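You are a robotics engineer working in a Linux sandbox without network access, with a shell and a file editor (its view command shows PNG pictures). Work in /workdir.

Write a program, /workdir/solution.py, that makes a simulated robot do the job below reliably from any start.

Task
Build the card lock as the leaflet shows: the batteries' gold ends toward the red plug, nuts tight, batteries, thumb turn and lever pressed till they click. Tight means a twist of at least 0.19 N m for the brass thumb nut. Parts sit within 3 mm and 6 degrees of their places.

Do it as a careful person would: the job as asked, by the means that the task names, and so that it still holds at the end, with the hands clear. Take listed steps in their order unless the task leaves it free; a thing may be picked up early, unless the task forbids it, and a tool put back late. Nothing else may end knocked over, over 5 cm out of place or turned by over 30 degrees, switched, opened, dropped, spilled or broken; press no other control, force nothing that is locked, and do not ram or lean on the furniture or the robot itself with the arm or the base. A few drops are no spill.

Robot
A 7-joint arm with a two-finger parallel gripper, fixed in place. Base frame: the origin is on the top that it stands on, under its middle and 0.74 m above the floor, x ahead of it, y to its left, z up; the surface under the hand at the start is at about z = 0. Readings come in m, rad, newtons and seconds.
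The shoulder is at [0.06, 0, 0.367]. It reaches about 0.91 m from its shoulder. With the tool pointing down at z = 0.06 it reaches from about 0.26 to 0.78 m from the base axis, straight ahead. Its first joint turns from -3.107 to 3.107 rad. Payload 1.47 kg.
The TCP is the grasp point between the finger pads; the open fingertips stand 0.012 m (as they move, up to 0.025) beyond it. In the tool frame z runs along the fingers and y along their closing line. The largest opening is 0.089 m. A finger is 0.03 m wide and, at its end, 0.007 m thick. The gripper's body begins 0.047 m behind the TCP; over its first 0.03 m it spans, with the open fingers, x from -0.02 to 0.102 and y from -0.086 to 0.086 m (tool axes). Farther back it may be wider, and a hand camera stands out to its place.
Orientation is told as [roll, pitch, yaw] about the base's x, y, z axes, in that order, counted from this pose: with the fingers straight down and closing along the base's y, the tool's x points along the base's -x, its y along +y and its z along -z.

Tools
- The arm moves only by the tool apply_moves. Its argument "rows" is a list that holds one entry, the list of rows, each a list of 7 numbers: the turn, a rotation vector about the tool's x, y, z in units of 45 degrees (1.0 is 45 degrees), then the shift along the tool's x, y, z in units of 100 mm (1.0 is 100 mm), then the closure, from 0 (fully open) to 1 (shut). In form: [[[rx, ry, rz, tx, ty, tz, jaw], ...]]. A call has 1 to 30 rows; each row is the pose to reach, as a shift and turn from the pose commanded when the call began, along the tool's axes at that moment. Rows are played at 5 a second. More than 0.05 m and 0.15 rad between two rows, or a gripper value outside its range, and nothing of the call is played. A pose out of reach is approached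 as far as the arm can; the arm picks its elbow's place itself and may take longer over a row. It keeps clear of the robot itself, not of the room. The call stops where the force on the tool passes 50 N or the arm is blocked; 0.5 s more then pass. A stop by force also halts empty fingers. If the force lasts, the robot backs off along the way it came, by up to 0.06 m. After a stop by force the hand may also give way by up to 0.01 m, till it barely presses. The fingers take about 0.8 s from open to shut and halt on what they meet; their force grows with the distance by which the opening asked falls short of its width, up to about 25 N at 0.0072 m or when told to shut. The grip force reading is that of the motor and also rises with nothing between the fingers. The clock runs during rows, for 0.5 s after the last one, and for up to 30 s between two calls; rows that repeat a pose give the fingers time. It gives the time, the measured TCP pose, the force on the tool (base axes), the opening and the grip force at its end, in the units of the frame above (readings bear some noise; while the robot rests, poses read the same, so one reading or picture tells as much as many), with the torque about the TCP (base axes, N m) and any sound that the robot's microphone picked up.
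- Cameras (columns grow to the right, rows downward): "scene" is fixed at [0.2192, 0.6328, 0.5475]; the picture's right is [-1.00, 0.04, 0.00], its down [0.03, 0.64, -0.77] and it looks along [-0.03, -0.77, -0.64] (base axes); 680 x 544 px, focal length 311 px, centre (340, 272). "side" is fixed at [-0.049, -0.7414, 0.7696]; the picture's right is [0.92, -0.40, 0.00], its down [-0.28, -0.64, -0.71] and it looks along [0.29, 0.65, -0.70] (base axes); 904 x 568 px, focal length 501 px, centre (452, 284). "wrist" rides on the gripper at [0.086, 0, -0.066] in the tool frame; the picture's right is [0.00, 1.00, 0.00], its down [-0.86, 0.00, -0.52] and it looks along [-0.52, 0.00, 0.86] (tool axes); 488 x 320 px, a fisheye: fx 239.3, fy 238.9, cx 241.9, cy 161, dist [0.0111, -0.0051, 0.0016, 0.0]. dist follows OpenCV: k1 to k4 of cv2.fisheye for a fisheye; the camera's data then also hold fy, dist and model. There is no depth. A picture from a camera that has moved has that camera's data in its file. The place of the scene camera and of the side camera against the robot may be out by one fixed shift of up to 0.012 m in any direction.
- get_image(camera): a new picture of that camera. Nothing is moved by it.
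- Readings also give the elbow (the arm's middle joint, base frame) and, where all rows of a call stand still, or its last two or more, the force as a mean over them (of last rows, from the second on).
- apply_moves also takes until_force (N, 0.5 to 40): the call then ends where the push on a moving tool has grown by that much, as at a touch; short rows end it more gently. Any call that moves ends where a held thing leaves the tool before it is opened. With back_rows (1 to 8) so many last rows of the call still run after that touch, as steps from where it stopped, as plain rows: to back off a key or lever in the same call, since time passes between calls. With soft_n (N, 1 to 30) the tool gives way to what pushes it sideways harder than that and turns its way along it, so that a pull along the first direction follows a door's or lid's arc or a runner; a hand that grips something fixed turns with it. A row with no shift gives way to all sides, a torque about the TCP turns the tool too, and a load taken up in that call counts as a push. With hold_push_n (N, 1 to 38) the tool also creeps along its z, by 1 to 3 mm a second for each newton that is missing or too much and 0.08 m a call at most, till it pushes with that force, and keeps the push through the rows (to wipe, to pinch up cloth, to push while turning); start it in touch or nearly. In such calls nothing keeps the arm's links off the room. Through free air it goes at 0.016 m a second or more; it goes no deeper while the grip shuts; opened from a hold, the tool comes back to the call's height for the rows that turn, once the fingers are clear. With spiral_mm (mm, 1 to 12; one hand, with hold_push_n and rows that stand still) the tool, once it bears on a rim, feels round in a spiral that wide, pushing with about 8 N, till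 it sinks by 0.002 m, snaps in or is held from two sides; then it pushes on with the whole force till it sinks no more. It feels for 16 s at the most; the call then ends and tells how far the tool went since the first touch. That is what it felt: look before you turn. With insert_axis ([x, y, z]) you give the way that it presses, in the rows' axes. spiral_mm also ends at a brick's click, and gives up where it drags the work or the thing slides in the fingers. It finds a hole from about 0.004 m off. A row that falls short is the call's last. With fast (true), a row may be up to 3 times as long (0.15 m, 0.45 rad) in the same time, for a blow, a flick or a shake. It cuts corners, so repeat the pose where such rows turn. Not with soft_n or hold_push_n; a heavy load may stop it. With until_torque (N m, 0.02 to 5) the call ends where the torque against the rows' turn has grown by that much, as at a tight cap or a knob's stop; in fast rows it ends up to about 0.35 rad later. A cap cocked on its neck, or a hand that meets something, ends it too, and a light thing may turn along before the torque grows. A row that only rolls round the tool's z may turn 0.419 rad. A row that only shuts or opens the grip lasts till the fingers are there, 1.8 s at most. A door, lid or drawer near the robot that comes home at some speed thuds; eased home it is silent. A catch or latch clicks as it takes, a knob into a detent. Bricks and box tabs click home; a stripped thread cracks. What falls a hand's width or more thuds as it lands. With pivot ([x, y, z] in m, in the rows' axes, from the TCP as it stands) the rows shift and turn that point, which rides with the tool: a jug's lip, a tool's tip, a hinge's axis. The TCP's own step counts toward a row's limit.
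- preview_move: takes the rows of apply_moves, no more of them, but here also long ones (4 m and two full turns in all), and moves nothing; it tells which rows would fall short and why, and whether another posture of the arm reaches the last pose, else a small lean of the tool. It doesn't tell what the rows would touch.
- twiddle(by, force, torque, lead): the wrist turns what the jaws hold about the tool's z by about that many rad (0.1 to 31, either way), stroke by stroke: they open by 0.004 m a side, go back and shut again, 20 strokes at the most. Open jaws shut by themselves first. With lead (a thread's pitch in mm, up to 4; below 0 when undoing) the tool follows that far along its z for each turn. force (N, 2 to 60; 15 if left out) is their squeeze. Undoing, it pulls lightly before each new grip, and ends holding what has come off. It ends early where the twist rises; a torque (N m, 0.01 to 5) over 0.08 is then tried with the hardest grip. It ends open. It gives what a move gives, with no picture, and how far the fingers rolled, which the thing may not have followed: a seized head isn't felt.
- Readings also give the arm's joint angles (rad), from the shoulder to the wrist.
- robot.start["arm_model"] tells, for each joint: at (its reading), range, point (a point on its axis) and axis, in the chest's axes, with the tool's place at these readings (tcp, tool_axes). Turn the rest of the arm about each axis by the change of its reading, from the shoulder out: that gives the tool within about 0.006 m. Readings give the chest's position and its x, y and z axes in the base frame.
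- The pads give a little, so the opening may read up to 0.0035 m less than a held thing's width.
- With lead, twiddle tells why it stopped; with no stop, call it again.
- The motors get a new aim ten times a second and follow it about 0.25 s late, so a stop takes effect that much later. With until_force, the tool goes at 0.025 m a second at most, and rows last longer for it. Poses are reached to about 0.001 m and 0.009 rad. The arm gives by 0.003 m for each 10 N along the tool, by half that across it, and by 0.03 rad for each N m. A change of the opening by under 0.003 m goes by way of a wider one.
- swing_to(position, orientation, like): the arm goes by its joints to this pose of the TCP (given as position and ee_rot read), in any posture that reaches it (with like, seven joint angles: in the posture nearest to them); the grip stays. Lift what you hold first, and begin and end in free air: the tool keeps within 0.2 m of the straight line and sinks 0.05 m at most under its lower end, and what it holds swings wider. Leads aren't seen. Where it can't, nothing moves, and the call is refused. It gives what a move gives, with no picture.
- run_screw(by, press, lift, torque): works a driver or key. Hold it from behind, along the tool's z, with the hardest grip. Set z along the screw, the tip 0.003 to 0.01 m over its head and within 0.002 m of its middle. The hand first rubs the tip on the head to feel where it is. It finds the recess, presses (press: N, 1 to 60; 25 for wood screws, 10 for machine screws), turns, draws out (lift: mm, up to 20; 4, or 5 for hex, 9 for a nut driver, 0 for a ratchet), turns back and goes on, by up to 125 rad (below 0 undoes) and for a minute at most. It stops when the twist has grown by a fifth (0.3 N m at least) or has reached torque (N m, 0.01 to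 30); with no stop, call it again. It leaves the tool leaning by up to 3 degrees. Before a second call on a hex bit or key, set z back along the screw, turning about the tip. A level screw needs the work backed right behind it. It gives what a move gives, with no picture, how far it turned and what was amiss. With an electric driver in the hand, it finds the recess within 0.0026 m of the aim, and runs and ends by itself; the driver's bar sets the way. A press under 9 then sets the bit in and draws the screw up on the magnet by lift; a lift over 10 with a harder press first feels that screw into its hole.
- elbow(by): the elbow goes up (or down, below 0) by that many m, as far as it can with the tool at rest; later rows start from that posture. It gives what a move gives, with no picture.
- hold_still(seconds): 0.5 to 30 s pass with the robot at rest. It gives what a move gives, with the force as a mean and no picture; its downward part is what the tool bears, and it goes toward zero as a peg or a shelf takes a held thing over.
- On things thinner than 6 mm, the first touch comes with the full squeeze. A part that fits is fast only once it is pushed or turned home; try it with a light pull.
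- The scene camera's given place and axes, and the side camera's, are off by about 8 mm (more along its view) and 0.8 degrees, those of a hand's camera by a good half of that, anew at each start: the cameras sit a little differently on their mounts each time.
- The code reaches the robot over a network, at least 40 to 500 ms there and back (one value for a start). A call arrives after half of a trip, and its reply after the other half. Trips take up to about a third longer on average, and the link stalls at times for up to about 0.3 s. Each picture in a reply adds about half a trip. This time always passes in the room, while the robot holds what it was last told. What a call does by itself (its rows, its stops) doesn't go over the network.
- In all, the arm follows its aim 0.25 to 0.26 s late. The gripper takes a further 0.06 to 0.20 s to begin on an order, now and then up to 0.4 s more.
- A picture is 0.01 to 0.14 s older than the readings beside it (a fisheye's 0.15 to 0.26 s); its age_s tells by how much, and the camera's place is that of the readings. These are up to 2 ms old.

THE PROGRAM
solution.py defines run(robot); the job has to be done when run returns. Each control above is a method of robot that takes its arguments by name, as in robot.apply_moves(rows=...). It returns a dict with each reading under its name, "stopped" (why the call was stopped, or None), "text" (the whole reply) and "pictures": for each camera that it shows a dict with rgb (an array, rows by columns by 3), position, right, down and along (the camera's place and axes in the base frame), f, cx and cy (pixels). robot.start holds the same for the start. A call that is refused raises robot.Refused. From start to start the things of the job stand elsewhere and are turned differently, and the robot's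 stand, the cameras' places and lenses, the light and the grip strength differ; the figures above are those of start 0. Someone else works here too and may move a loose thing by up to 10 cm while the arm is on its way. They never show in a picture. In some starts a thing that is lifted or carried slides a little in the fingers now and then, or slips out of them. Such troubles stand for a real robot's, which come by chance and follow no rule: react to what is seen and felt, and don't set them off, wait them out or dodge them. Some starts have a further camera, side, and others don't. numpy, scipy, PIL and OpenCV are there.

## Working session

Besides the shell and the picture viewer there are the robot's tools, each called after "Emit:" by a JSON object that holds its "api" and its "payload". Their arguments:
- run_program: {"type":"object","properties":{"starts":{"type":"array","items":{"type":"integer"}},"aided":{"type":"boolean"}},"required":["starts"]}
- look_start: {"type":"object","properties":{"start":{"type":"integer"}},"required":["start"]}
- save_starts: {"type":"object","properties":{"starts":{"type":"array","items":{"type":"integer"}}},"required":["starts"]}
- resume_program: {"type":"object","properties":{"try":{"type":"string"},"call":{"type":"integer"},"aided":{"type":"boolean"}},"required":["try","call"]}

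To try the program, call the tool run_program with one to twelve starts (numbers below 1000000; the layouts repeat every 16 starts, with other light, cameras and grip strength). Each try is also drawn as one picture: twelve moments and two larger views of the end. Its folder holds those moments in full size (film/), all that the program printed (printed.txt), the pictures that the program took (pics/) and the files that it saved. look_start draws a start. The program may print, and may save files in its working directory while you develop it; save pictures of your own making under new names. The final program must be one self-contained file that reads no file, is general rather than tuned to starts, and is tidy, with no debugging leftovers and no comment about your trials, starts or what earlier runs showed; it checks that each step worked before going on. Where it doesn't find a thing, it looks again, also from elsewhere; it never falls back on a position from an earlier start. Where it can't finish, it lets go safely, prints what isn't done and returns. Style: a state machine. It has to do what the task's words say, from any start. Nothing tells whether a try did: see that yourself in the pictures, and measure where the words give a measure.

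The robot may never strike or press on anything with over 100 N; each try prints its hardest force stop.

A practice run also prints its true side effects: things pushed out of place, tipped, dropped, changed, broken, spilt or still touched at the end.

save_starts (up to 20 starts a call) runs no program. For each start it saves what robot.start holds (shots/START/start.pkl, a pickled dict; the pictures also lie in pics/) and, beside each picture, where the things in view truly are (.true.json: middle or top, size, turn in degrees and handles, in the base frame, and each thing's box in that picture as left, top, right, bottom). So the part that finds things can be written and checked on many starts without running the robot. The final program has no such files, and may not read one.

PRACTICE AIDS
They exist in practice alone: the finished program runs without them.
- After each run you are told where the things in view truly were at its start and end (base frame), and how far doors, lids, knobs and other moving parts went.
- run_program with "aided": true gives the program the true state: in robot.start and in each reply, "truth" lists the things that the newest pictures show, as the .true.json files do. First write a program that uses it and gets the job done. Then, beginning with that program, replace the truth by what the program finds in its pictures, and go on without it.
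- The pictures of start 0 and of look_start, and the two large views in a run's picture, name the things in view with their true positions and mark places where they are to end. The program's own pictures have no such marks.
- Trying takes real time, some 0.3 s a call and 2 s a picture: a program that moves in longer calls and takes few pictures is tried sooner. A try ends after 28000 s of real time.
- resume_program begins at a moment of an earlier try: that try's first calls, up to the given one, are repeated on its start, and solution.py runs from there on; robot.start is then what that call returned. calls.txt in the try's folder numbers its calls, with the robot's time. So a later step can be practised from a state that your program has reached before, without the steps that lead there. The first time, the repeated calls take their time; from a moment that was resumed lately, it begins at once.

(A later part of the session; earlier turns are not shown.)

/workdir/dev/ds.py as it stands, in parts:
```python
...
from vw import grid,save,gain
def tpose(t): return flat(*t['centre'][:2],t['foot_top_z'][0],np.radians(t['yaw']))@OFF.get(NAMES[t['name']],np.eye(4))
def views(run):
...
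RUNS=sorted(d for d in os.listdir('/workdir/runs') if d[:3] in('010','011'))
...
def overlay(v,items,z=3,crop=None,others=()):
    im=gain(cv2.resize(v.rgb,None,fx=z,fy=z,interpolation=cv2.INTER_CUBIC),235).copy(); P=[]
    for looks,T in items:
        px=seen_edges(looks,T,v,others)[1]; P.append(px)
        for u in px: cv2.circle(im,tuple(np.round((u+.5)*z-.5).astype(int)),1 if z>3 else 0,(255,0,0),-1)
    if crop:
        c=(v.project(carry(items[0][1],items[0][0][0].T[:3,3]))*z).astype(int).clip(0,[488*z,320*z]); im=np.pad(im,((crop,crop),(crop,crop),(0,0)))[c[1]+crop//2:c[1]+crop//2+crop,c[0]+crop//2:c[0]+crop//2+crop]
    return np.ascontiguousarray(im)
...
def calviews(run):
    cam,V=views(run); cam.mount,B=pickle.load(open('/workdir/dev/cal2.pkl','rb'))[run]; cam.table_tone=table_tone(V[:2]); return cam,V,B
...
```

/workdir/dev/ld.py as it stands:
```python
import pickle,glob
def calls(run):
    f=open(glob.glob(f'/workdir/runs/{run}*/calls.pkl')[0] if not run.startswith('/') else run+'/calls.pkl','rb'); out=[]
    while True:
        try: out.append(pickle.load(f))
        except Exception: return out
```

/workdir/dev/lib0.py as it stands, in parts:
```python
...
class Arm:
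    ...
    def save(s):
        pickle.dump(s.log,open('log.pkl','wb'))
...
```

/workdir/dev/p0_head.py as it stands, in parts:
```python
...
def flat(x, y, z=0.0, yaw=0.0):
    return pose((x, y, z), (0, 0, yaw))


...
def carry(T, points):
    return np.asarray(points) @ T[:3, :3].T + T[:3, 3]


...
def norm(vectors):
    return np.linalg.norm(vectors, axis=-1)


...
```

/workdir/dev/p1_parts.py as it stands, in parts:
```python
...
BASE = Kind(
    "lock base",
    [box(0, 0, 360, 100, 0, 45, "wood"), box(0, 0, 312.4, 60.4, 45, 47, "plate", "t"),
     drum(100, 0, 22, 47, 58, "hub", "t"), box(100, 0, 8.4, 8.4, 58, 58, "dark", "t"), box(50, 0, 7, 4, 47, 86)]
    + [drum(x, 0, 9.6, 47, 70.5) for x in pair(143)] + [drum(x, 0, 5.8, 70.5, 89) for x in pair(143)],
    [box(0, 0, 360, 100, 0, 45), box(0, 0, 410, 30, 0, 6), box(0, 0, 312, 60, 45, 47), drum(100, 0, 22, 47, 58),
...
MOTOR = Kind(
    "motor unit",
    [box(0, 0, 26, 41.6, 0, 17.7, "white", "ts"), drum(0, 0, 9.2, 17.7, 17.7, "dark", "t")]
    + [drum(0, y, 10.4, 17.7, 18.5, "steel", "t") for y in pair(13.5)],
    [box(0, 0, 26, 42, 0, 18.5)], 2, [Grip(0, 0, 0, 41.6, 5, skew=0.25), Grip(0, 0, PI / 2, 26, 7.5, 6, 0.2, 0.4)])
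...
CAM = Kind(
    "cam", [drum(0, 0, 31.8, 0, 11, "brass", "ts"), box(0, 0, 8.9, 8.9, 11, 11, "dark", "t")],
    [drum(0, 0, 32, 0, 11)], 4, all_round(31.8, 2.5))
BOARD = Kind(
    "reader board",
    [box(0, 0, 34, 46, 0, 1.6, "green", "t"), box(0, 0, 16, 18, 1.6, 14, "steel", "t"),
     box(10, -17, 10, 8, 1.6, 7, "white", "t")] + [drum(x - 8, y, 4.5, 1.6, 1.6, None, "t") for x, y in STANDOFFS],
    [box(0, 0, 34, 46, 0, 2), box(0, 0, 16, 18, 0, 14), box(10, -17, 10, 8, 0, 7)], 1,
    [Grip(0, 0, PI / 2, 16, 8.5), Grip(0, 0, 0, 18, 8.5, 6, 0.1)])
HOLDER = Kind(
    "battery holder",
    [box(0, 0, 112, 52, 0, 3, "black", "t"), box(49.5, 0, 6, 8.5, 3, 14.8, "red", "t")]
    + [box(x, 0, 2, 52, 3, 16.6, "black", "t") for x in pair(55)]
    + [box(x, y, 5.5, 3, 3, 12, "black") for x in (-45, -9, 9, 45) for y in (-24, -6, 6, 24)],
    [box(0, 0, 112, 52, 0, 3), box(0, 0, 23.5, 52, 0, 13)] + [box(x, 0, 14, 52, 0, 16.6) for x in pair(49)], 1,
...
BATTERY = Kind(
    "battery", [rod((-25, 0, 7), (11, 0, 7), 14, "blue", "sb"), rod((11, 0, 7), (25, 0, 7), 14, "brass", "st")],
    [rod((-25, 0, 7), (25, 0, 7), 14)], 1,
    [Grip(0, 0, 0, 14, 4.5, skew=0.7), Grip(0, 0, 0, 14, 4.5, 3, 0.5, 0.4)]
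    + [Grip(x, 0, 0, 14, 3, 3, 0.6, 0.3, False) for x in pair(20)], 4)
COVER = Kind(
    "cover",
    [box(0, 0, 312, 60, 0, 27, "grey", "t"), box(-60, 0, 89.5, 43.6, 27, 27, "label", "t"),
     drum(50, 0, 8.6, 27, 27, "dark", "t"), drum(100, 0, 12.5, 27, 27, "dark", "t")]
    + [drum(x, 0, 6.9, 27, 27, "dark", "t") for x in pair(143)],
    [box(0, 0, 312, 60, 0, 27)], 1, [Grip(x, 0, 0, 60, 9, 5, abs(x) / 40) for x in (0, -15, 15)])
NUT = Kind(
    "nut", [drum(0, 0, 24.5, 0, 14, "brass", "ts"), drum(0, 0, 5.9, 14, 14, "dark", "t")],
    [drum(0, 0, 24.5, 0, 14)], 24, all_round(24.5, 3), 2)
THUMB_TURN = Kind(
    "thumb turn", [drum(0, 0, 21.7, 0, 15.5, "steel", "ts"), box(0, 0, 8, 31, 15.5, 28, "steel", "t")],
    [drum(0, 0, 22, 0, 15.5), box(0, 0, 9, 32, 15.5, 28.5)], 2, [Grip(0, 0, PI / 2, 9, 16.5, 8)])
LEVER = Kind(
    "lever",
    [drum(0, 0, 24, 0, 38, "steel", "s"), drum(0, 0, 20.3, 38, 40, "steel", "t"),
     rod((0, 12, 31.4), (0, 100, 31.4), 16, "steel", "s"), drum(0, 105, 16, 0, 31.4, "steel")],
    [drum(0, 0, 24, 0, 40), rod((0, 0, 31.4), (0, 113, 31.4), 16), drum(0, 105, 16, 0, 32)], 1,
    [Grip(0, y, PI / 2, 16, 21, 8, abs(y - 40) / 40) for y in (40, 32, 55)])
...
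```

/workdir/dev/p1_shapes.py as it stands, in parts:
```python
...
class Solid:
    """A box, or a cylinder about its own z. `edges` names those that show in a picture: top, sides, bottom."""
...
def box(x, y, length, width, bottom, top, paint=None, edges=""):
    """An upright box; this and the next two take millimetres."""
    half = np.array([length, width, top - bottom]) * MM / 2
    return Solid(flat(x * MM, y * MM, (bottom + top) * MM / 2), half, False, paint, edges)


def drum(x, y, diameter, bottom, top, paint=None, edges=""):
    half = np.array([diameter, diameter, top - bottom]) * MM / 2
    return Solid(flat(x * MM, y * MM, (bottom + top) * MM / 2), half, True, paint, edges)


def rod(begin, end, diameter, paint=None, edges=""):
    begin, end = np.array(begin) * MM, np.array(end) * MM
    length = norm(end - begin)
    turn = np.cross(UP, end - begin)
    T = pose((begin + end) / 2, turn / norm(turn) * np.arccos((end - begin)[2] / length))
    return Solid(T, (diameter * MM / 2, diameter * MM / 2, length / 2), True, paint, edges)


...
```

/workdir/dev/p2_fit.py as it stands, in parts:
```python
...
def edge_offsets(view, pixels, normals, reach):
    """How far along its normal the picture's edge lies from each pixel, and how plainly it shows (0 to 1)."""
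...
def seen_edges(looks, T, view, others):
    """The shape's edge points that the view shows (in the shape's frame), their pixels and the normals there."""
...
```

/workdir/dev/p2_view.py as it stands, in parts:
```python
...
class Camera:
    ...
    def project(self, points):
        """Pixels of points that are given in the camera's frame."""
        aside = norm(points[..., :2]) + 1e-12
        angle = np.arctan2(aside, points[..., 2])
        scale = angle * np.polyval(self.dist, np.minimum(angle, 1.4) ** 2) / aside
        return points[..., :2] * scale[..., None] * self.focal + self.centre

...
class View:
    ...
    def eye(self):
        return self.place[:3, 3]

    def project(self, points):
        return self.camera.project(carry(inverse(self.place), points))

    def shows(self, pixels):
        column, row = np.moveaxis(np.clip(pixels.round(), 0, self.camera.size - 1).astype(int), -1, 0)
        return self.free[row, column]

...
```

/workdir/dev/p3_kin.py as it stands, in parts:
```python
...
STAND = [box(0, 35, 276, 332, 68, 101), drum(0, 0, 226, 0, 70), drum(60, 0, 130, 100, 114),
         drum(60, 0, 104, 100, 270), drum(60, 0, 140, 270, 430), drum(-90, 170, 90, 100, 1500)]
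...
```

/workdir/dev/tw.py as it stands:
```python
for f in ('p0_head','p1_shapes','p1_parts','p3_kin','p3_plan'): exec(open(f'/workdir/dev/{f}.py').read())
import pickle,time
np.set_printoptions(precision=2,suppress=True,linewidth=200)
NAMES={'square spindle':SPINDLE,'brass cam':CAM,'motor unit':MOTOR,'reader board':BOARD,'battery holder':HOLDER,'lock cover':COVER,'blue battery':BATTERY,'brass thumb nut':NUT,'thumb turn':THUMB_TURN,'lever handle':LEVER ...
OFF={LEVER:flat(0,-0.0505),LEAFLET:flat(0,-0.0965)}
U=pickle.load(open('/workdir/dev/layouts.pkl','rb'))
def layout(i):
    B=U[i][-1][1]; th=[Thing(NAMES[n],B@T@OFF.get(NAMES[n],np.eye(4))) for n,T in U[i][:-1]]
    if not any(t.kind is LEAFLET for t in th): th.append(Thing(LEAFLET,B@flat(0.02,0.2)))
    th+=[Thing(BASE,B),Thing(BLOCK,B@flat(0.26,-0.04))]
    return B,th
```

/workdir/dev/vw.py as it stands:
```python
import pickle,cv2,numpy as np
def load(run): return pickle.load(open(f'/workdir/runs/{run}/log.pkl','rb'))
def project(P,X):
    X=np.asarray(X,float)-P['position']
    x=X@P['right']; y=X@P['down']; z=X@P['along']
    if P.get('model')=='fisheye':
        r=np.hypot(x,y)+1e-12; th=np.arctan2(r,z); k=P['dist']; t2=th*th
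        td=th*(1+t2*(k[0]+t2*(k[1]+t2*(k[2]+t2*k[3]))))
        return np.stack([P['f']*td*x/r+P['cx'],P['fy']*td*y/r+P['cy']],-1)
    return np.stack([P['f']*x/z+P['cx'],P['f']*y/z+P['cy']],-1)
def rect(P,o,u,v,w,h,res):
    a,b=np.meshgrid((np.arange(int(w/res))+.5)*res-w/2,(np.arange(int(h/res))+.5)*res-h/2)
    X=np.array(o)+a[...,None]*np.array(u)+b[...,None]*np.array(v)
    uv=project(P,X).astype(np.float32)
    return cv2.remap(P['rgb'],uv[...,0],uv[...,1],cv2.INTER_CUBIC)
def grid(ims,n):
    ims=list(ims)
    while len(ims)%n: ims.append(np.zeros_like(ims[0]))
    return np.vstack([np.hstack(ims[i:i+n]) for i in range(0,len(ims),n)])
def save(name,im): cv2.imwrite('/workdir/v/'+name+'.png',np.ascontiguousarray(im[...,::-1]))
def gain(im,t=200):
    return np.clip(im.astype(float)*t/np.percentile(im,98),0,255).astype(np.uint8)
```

View /workdir/v/a.png

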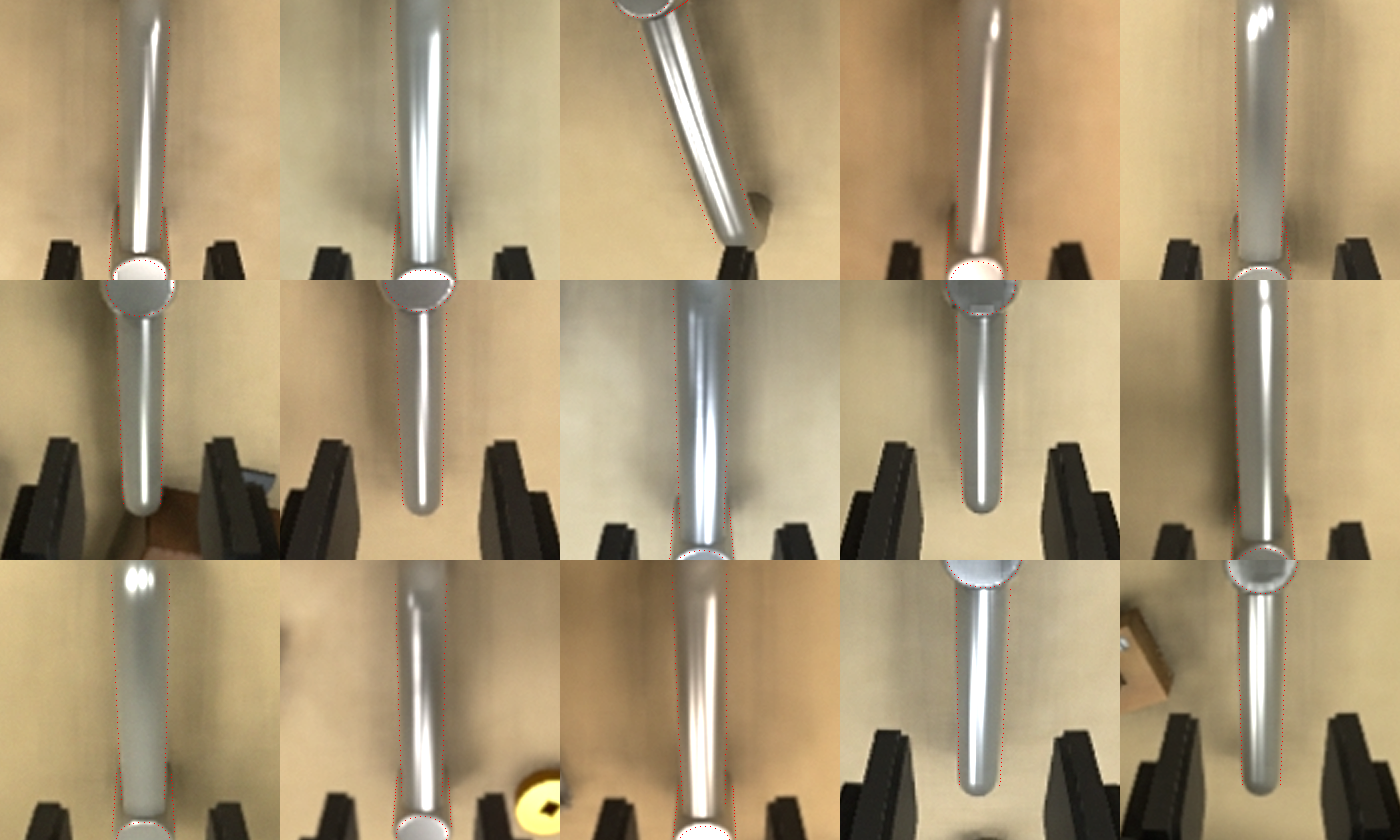

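```bash
cd /workdir/dev && cat > t19.py <<'E'
exec(open('ds.py').read())
import sys
names=sys.argv[1].split(','); z=int(sys.argv[2]); crop=int(sys.argv[3]); n=int(sys.argv[4]); rows=int(sys.argv[5]); ims={k:[] for k in names}
for run in RUNS[int(sys.argv[6]) if len(sys.argv)>6 else 0:]:
    cam,V,B=calviews(run)
    for name in names:
      for v in V:
        if v.tag==('pre',name):
            c=[x for x in v.truth if x[0].name==name]
            if not c: continue
            k,T,t=min(c,key=lambda x:norm(x[1][:2,3]-v.tool[:2,3]))
            if norm(T[:2,3]-v.tool[:2,3])>.04: continue
            ims[name].append(overlay(v,[(k.looks,T)],z,crop)); break
save('a',grid([i for k in names for i in ims[k][:n*rows]],n))
E
sed -i 's/1 if z>3 else 0/1 if z>5 else 0/' ds.py; python3 t19.py "thumb turn,cam" 4 240 6 2
```

```text
(no output)
```

View /workdir/v/a.png

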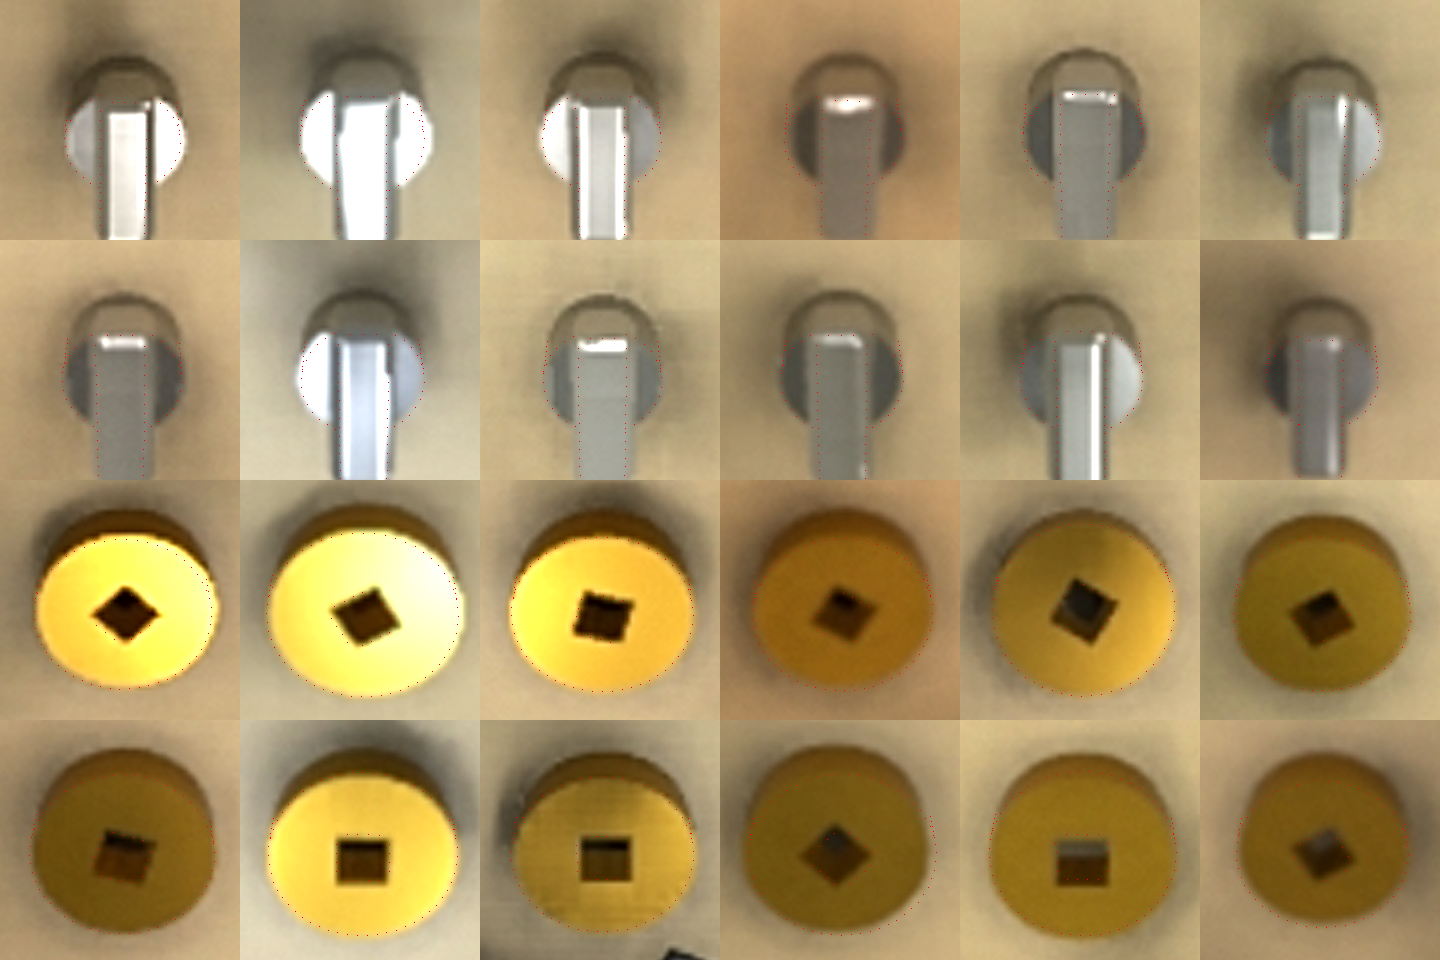

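```bash
cd /workdir/dev && python3 t19.py "battery,nut" 3 200 7 1 4 && cp ../v/a.png ../v/b.png && cat > t20.py <<'E'
exec(open('ds.py').read())
ims=[]
ST=[Solid(s.T,s.half,s.is_round,None,'tsb') for s in STAND]
for run,i in (('011_start59',2),('010_start48',2),('011_start56',25),('011_start51',2)):
    cam,V,B=calviews(run)
    c=[v for v in V if v.shows(v.project(np.array([[0.05,0.2,0.1],[-0.05,.2,.1],[0.13,.2,.1]]))).sum()>=2 and v.eye[1]>.2]
    v=c[-1] if c else V[i]; v.free[:]=True; print(v.tag,v.eye)
    ims.append(overlay(v,[(ST,np.eye(4))],2)[::1,130:-130])
a=grid(ims[:2],2); b=cv2.imread('../v/b.png')[...,::-1]
save('a',np.vstack([a[:,:1400],b]))
E
python3 t20.py
```

```text
survey [0.14 0.57 0.33]
survey [0.15 0.44 0.32]
survey [0.19 0.28 0.3 ]
survey [0.07 0.24 0.33]
```

View /workdir/v/a.png

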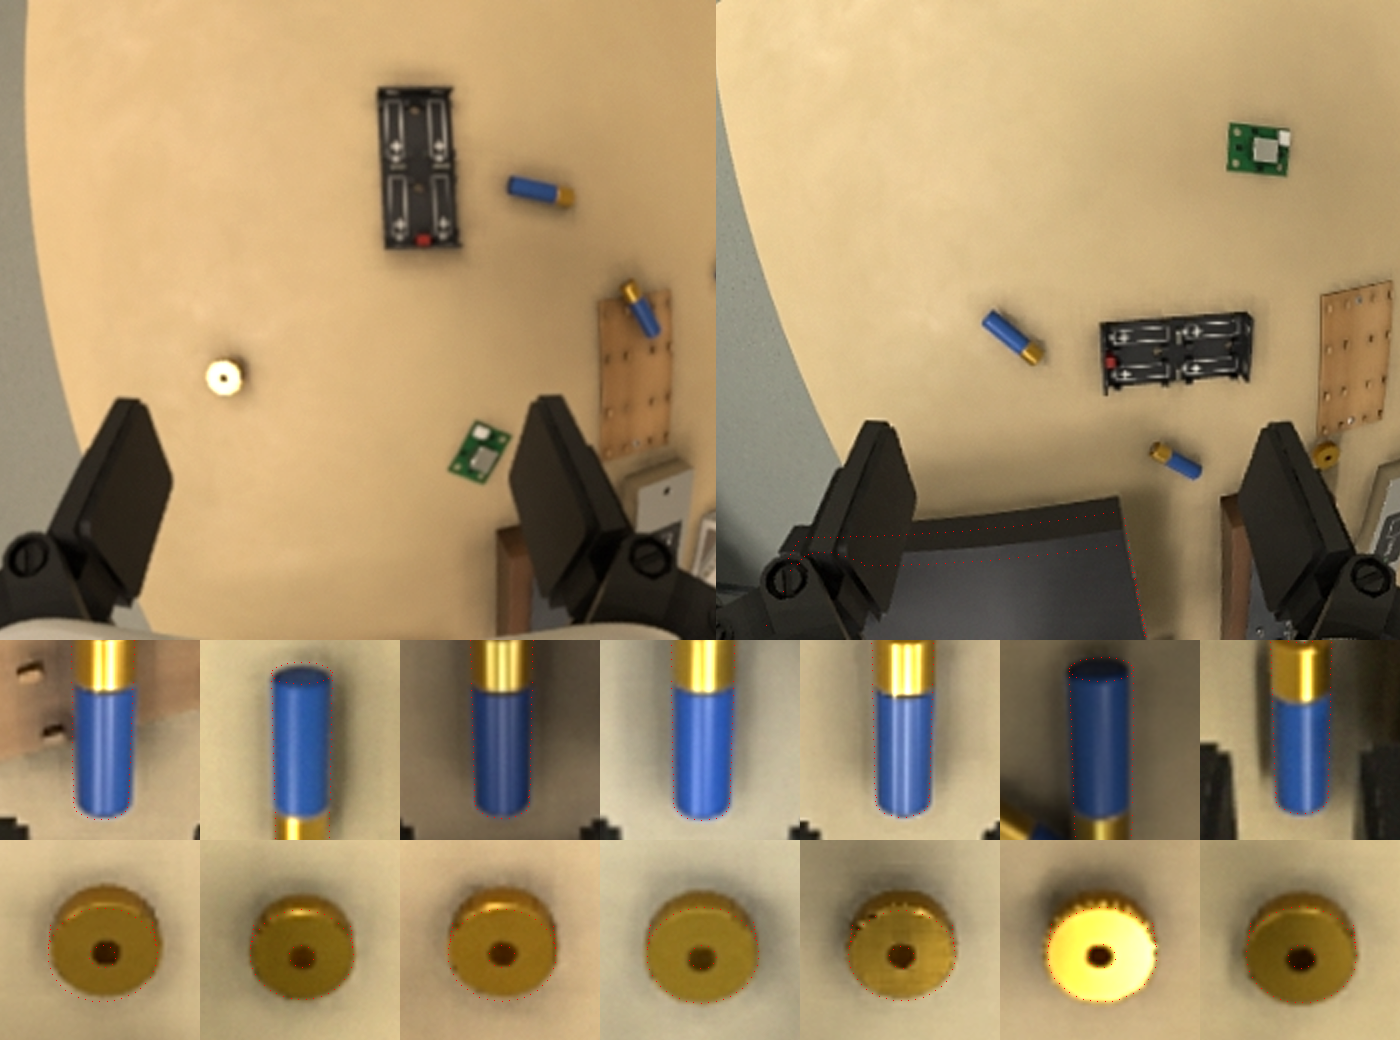

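```bash
cd /workdir/dev && cat > dims.py <<'E'
exec(open('/workdir/dev/ds.py').read())
from scipy.optimize import least_squares
_D={}
def data():
    if not _D:
        for run in RUNS: _D[run]=calviews(run)
    return _D
def instances(kind,maxd=0.26):
    out=[]
    for run,(cam,V,B) in data().items():
        groups={}
        for v in V:
            for k,T,t in v.truth:
                if k is kind and norm(v.eye-T[:3,3])<maxd and v.shows(v.project(carry(T,k.corners))).mean()>.6 and abs(t['foot_top_z'][0])<.001:
                    groups.setdefault(tuple(T[:2,3].round(3)),(T,[]))[1].append(v)
        out+=list(groups.values())
    return out
def fitdims(make,p0,inst,sig=(.35,.35,6.),reaches=(3,2,2),others=STAND):
    names=list(p0); p=np.array([p0[n] for n in names],float); X=np.zeros((len(inst),3)); sig=np.array(sig)
    for reach in reaches:
        looks=make(**dict(zip(names,p))); nudged=[make(**dict(zip(names,p+e*.01))) for e in np.eye(len(p))]; J=[];r=[];w=[];sid=[]
        for i,(T0,V) in enumerate(inst):
            T=T0@flat(*X[i,:2]*1e-3,0,X[i,2]*1e-3)
            for v in V:
                for k,s in enumerate(looks):
                    if not s.edges: continue
                    only=[x if x is s else Solid(x.T,x.half,x.is_round) for x in looks]
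                    pts,px,n=seen_edges(only,T,v,others)
                    if not len(pts): continue
                    u=carry(s.back,pts)/np.maximum(s.half,1e-9)*(s.half>0); o,pl=edge_offsets(v,px,n,reach); j=np.zeros((len(pts),len(p)+3*len(inst)))
                    for a,L in enumerate(nudged): j[:,a]=((v.project(carry(T@L[k].T,u*L[k].half))-px)*n).sum(1)/.01
                    for a,e in enumerate(np.eye(3)*1e-5): j[:,len(p)+3*i+a]=((v.project(carry(T@flat(e[0],e[1],0,e[2]),pts))-px)*n).sum(1)/.01
                    J.append(j);r.append(o);w.append(pl);sid+=[k]*len(o)
        J=np.vstack(J);r=np.concatenate(r);w=np.concatenate(w);sid=np.array(sid);m=r; prior=np.r_[np.full(len(p),.1),np.tile(1/sig**2,len(inst))]
        for _ in range(6):
            W=w/(1+(m/(reach/4))**2); H=(J.T*W)@J+np.diag(prior); d=np.linalg.solve(H,J.T@(W*r)-prior*np.r_[p*0,X.ravel()]); m=r-J@d
        p+=d[:len(p)]; X+=d[len(p):].reshape(-1,3)
    print(len(inst),'inst',{n:round(float(x),2) for n,x in zip(names,p)},'\n    match/solid',[(int(k),round(float(np.mean((abs(m[sid==k])<.7)*(w[sid==k]>.25))),2)) for k in np.unique(sid)],'pose sd',X.std(0))
E
cat > t21.py <<'E'
exec(open('dims.py').read())
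print({tuple(np.round(calls(r)[0][2]['chest position'],3)) for r in RUNS})
print('stand'); fitdims(lambda x1,y0,y1,z0,z1:[box((x1-138)/2,(y0+y1)/2,x1+138,y1-y0,z0,z1,None,'tsb')],dict(x1=138,y0=-131,y1=212,z0=68,z1=101),[(np.eye(4),V) for c,V,B in data().values()],(.1,.1,1),(5,3,2),[])
print('battery'); fitdims(lambda a,b,c,d:[rod((a,0,7),(b,0,7),d,None,'sbt'),rod((b,0,7),(c,0,7),d,None,'st')],dict(a=-25,b=9,c=23,d=14),instances(BATTERY))
print('nut'); fitdims(lambda d,e,h,z,y:[drum(0,0,d,0,y,None,'s'),drum(0,0,e,y,z,None,'t'),drum(0,0,h,z,z,None,'t')],dict(d=24.5,e=23.5,h=5.9,z=14,y=13),instances(NUT),(.35,.35,.1))
print('cam'); fitdims(lambda d,h,z:[drum(0,0,d,0,z,None,'ts'),box(0,0,h,h,z,z,None,'t')],dict(d=31.8,h=8.9,z=11),instances(CAM))
print('motor'); fitdims(lambda a,b,z,h,d,y:[box(0,0,a,b,0,z,None,'ts'),drum(0,0,h,z,z,None,'t')]+[drum(0,s*y,d,z,z+.8,None,'t') for s in(-1,1)],dict(a=26,b=41.6,z=17.7,h=9.2,d=10.4,y=13.5),instances(MOTOR))
print('thumb'); fitdims(lambda d,z,a,b,h:[drum(0,0,d,0,z,None,'t'),drum(0,0,d,0,z,None,'s'),box(0,0,a,b,z,h,None,'t')],dict(d=21.7,z=15.5,a=9,b=31,h=27),instances(THUMB_TURN))
print('lever'); fitdims(lambda d,e,z,y,r,h:[drum(0,y,d,0,38,None,'s'),drum(0,y,e,38,z,None,'t'),rod((0,12,h),(0,100,h),r,None,'s'),drum(0,105,16,0,31.4)],dict(d=24,e=20.3,z=40,y=0,r=16,h=31.4),instances(LEVER))
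print('board'); fitdims(lambda a,b,z,c,d,h,px,py,pa,pb,ph,hx,hy,hd:[box(0,0,a,b,0,z,None,'t'),box(0,0,c,d,z,h,None,'t'),box(px,py,pa,pb,z,ph,None,'t')]+[drum(x*hx,y*hy,hd,z,z,None,'t') for x,y in((-1,-1),(-1,1),(1,1))],dict(a=34,b=46,z=1.6,c=16,d=18,h=14,px=10,py=-17,pa=10,pb=8,ph=7,hx=11,hy=17,hd=4.5),instances(BOARD))
print('holder'); fitdims(lambda a,b,z,px,pa,pb,ph,h,h1,h2,hd:[box(0,0,a,b,0,z,None,'t'),box(px,0,pa,pb,z,ph,None,'t')]+[box(x*(a/2-1),0,2,b,z,h,None,'t') for x in (-1,1)]+[drum(x,0,hd,z,z,None,'t') for x in (h1,h2)]+[box(x,y,5.5,3,3,12) for x in (-45,-9,9,45) for y in (-24,-6,6,24)],dict(a=112,b=52,z=3,px=49.5,pa=6,pb=8.5,ph=14.8,h=16.6,h1=-42.3,h2=14,hd=6),instances(HOLDER))
print('cover'); fitdims(lambda a,b,z,lx,la,lb,d1,d2,d3,x1,x2,x3,gx:[box(0,0,a,b,0,z,None,'t'),box(lx,0,la,lb,z,z,None,'t'),drum(x1,0,d1,z,z,None,'t'),drum(x2,0,d2,z,z,None,'t')]+[drum(s*x3,0,d3,z,z,None,'t') for s in(-1,1)]+[drum(gx,0,7.3,z,z,None,'t')],dict(a=312,b=60,z=27,lx=-60,la=89.5,lb=43.6,d1=8.6,d2=12.5,d3=6.9,x1=50,x2=100,x3=143,gx=-24),instances(COVER))
print('base'); fitdims(lambda a,b,z,d,h,hz,wa,wb,wz:[box(0,0,wa,wb,0,wz,None,'t'),box(0,0,a,b,45,z,None,'t'),drum(100,0,d,47,hz,None,'t'),box(100,0,h,h,hz,hz,None,'t')]+BASE.looks[4:],dict(a=312.4,b=60.4,z=47,d=22,h=8.4,hz=58,wa=360,wb=100,wz=45),[(B,[v for v in V if v.tag=='base']) for c,V,B in data().values()])
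print('block'); fitdims(lambda a,z,x,y:[box(x,y,a,a,0,z,None,'ts'),box(x,y,8,8,4,50)],dict(a=35.6,z=18,x=0,y=0),[(B@flat(.26,-.04),[v for v in V if v.tag==('pre','spindle')]) for c,V,B in data().values()])
E
time python3 t21.py
```

```text
{(np.float64(0.0), np.float64(-0.0), np.float64(0.367))}
stand
16 inst {'x1': 138.03, 'y0': -130.15, 'y1': 215.69, 'z0': 67.98, 'z1': 101.24} 
    match/solid [(0, 0.85)] pose sd [0.09 0.07 0.71]
battery
59 inst {'a': -24.72, 'b': 9.71, 'c': 23.39, 'd': 13.35} 
    match/solid [(0, 0.8), (1, 0.75)] pose sd [0.36 0.38 2.42]
nut
32 inst {'d': 25.16, 'e': 24.34, 'h': 5.82, 'z': 13.04, 'y': 12.98} 
    match/solid [(0, 0.65), (1, 0.75), (2, 0.79)] pose sd [0.3  0.32 0.  ]
cam
16 inst {'d': 31.77, 'h': 8.56, 'z': 10.45} 
    match/solid [(0, 0.87), (1, 0.89)] pose sd [0.35 0.4  0.04]
motor
16 inst {'a': 25.72, 'b': 41.52, 'z': 17.3, 'h': 8.94, 'd': 10.03, 'y': 13.45} 
    match/solid [(0, 0.88), (1, 0.9), (2, 0.67), (3, 0.65)] pose sd [0.49 0.4  1.86]
thumb
16 inst {'d': 21.62, 'z': 14.82, 'a': 9.43, 'b': 29.87, 'h': 26.35} 
    match/solid [(0, 0.73), (1, 0.67), (2, 0.55)] pose sd [0.29 0.22 0.58]
lever
16 inst {'d': 23.78, 'e': 21.1, 'z': 38.99, 'y': 0.14, 'r': 15.81, 'h': 29.39} 
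    match/solid [(0, 0.79), (1, 0.68), (2, 0.83)] pose sd [0.39 0.28 2.84]
board
17 inst {'a': 34.01, 'b': 46.59, 'z': 0.43, 'c': 15.84, 'd': 17.9, 'h': 13.18, 'px': 9.84, 'py': -16.95, 'pa': 10.16, 'pb': 8.19, 'ph': 6.32, 'hx': 10.99, 'hy': 17.0, 'hd': 4.34} 
    match/solid [(0, 0.83), (1, 0.84), (2, 0.89), (3, 0.74), (4, 0.77), (5, 0.75)] pose sd [0.41 0.42 2.37]
holder
17 inst {'a': 111.33, 'b': 52.36, 'z': 2.1, 'px': 49.79, 'pa': 5.82, 'pb': 8.15, 'ph': 15.0, 'h': 16.3, 'h1': -42.8, 'h2': 14.32, 'hd': 5.32} 
    match/solid [(0, 0.61), (1, 0.81), (2, 0.65), (3, 0.6), (4, 0.52), (5, 0.54)] pose sd [0.34 0.45 2.91]
cover
16 inst {'a': 311.98, 'b': 60.17, 'z': 26.54, 'lx': -60.14, 'la': 89.03, 'lb': 43.49, 'd1': 8.44, 'd2': 12.78, 'd3': 6.1, 'x1': 50.07, 'x2': 99.64, 'x3': 142.77, 'gx': -24.27} 
    match/solid [(0, 0.93), (1, 0.96), (2, 0.8), (3, 0.68), (4, 0.93), (5, 0.91), (6, 0.92)] pose sd [0.39 0.5  4.54]
base
16 inst {'a': 312.57, 'b': 60.87, 'z': 46.85, 'd': 22.16, 'h': 8.04, 'hz': 57.74, 'wa': 358.51, 'wb': 98.98, 'wz': 43.0} 
    match/solid [(0, 0.82), (1, 0.85), (2, 0.83), (3, 0.82)] pose sd [0.22 0.24 0.77]
block
16 inst {'a': 35.71, 'z': 17.39, 'x': -0.07, 'y': -0.17} 
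    match/solid [(0, 0.91)] pose sd [0.41 0.33 0.97]
real	0m14.259s
user	0m16.111s
sys	0m2.094s
```

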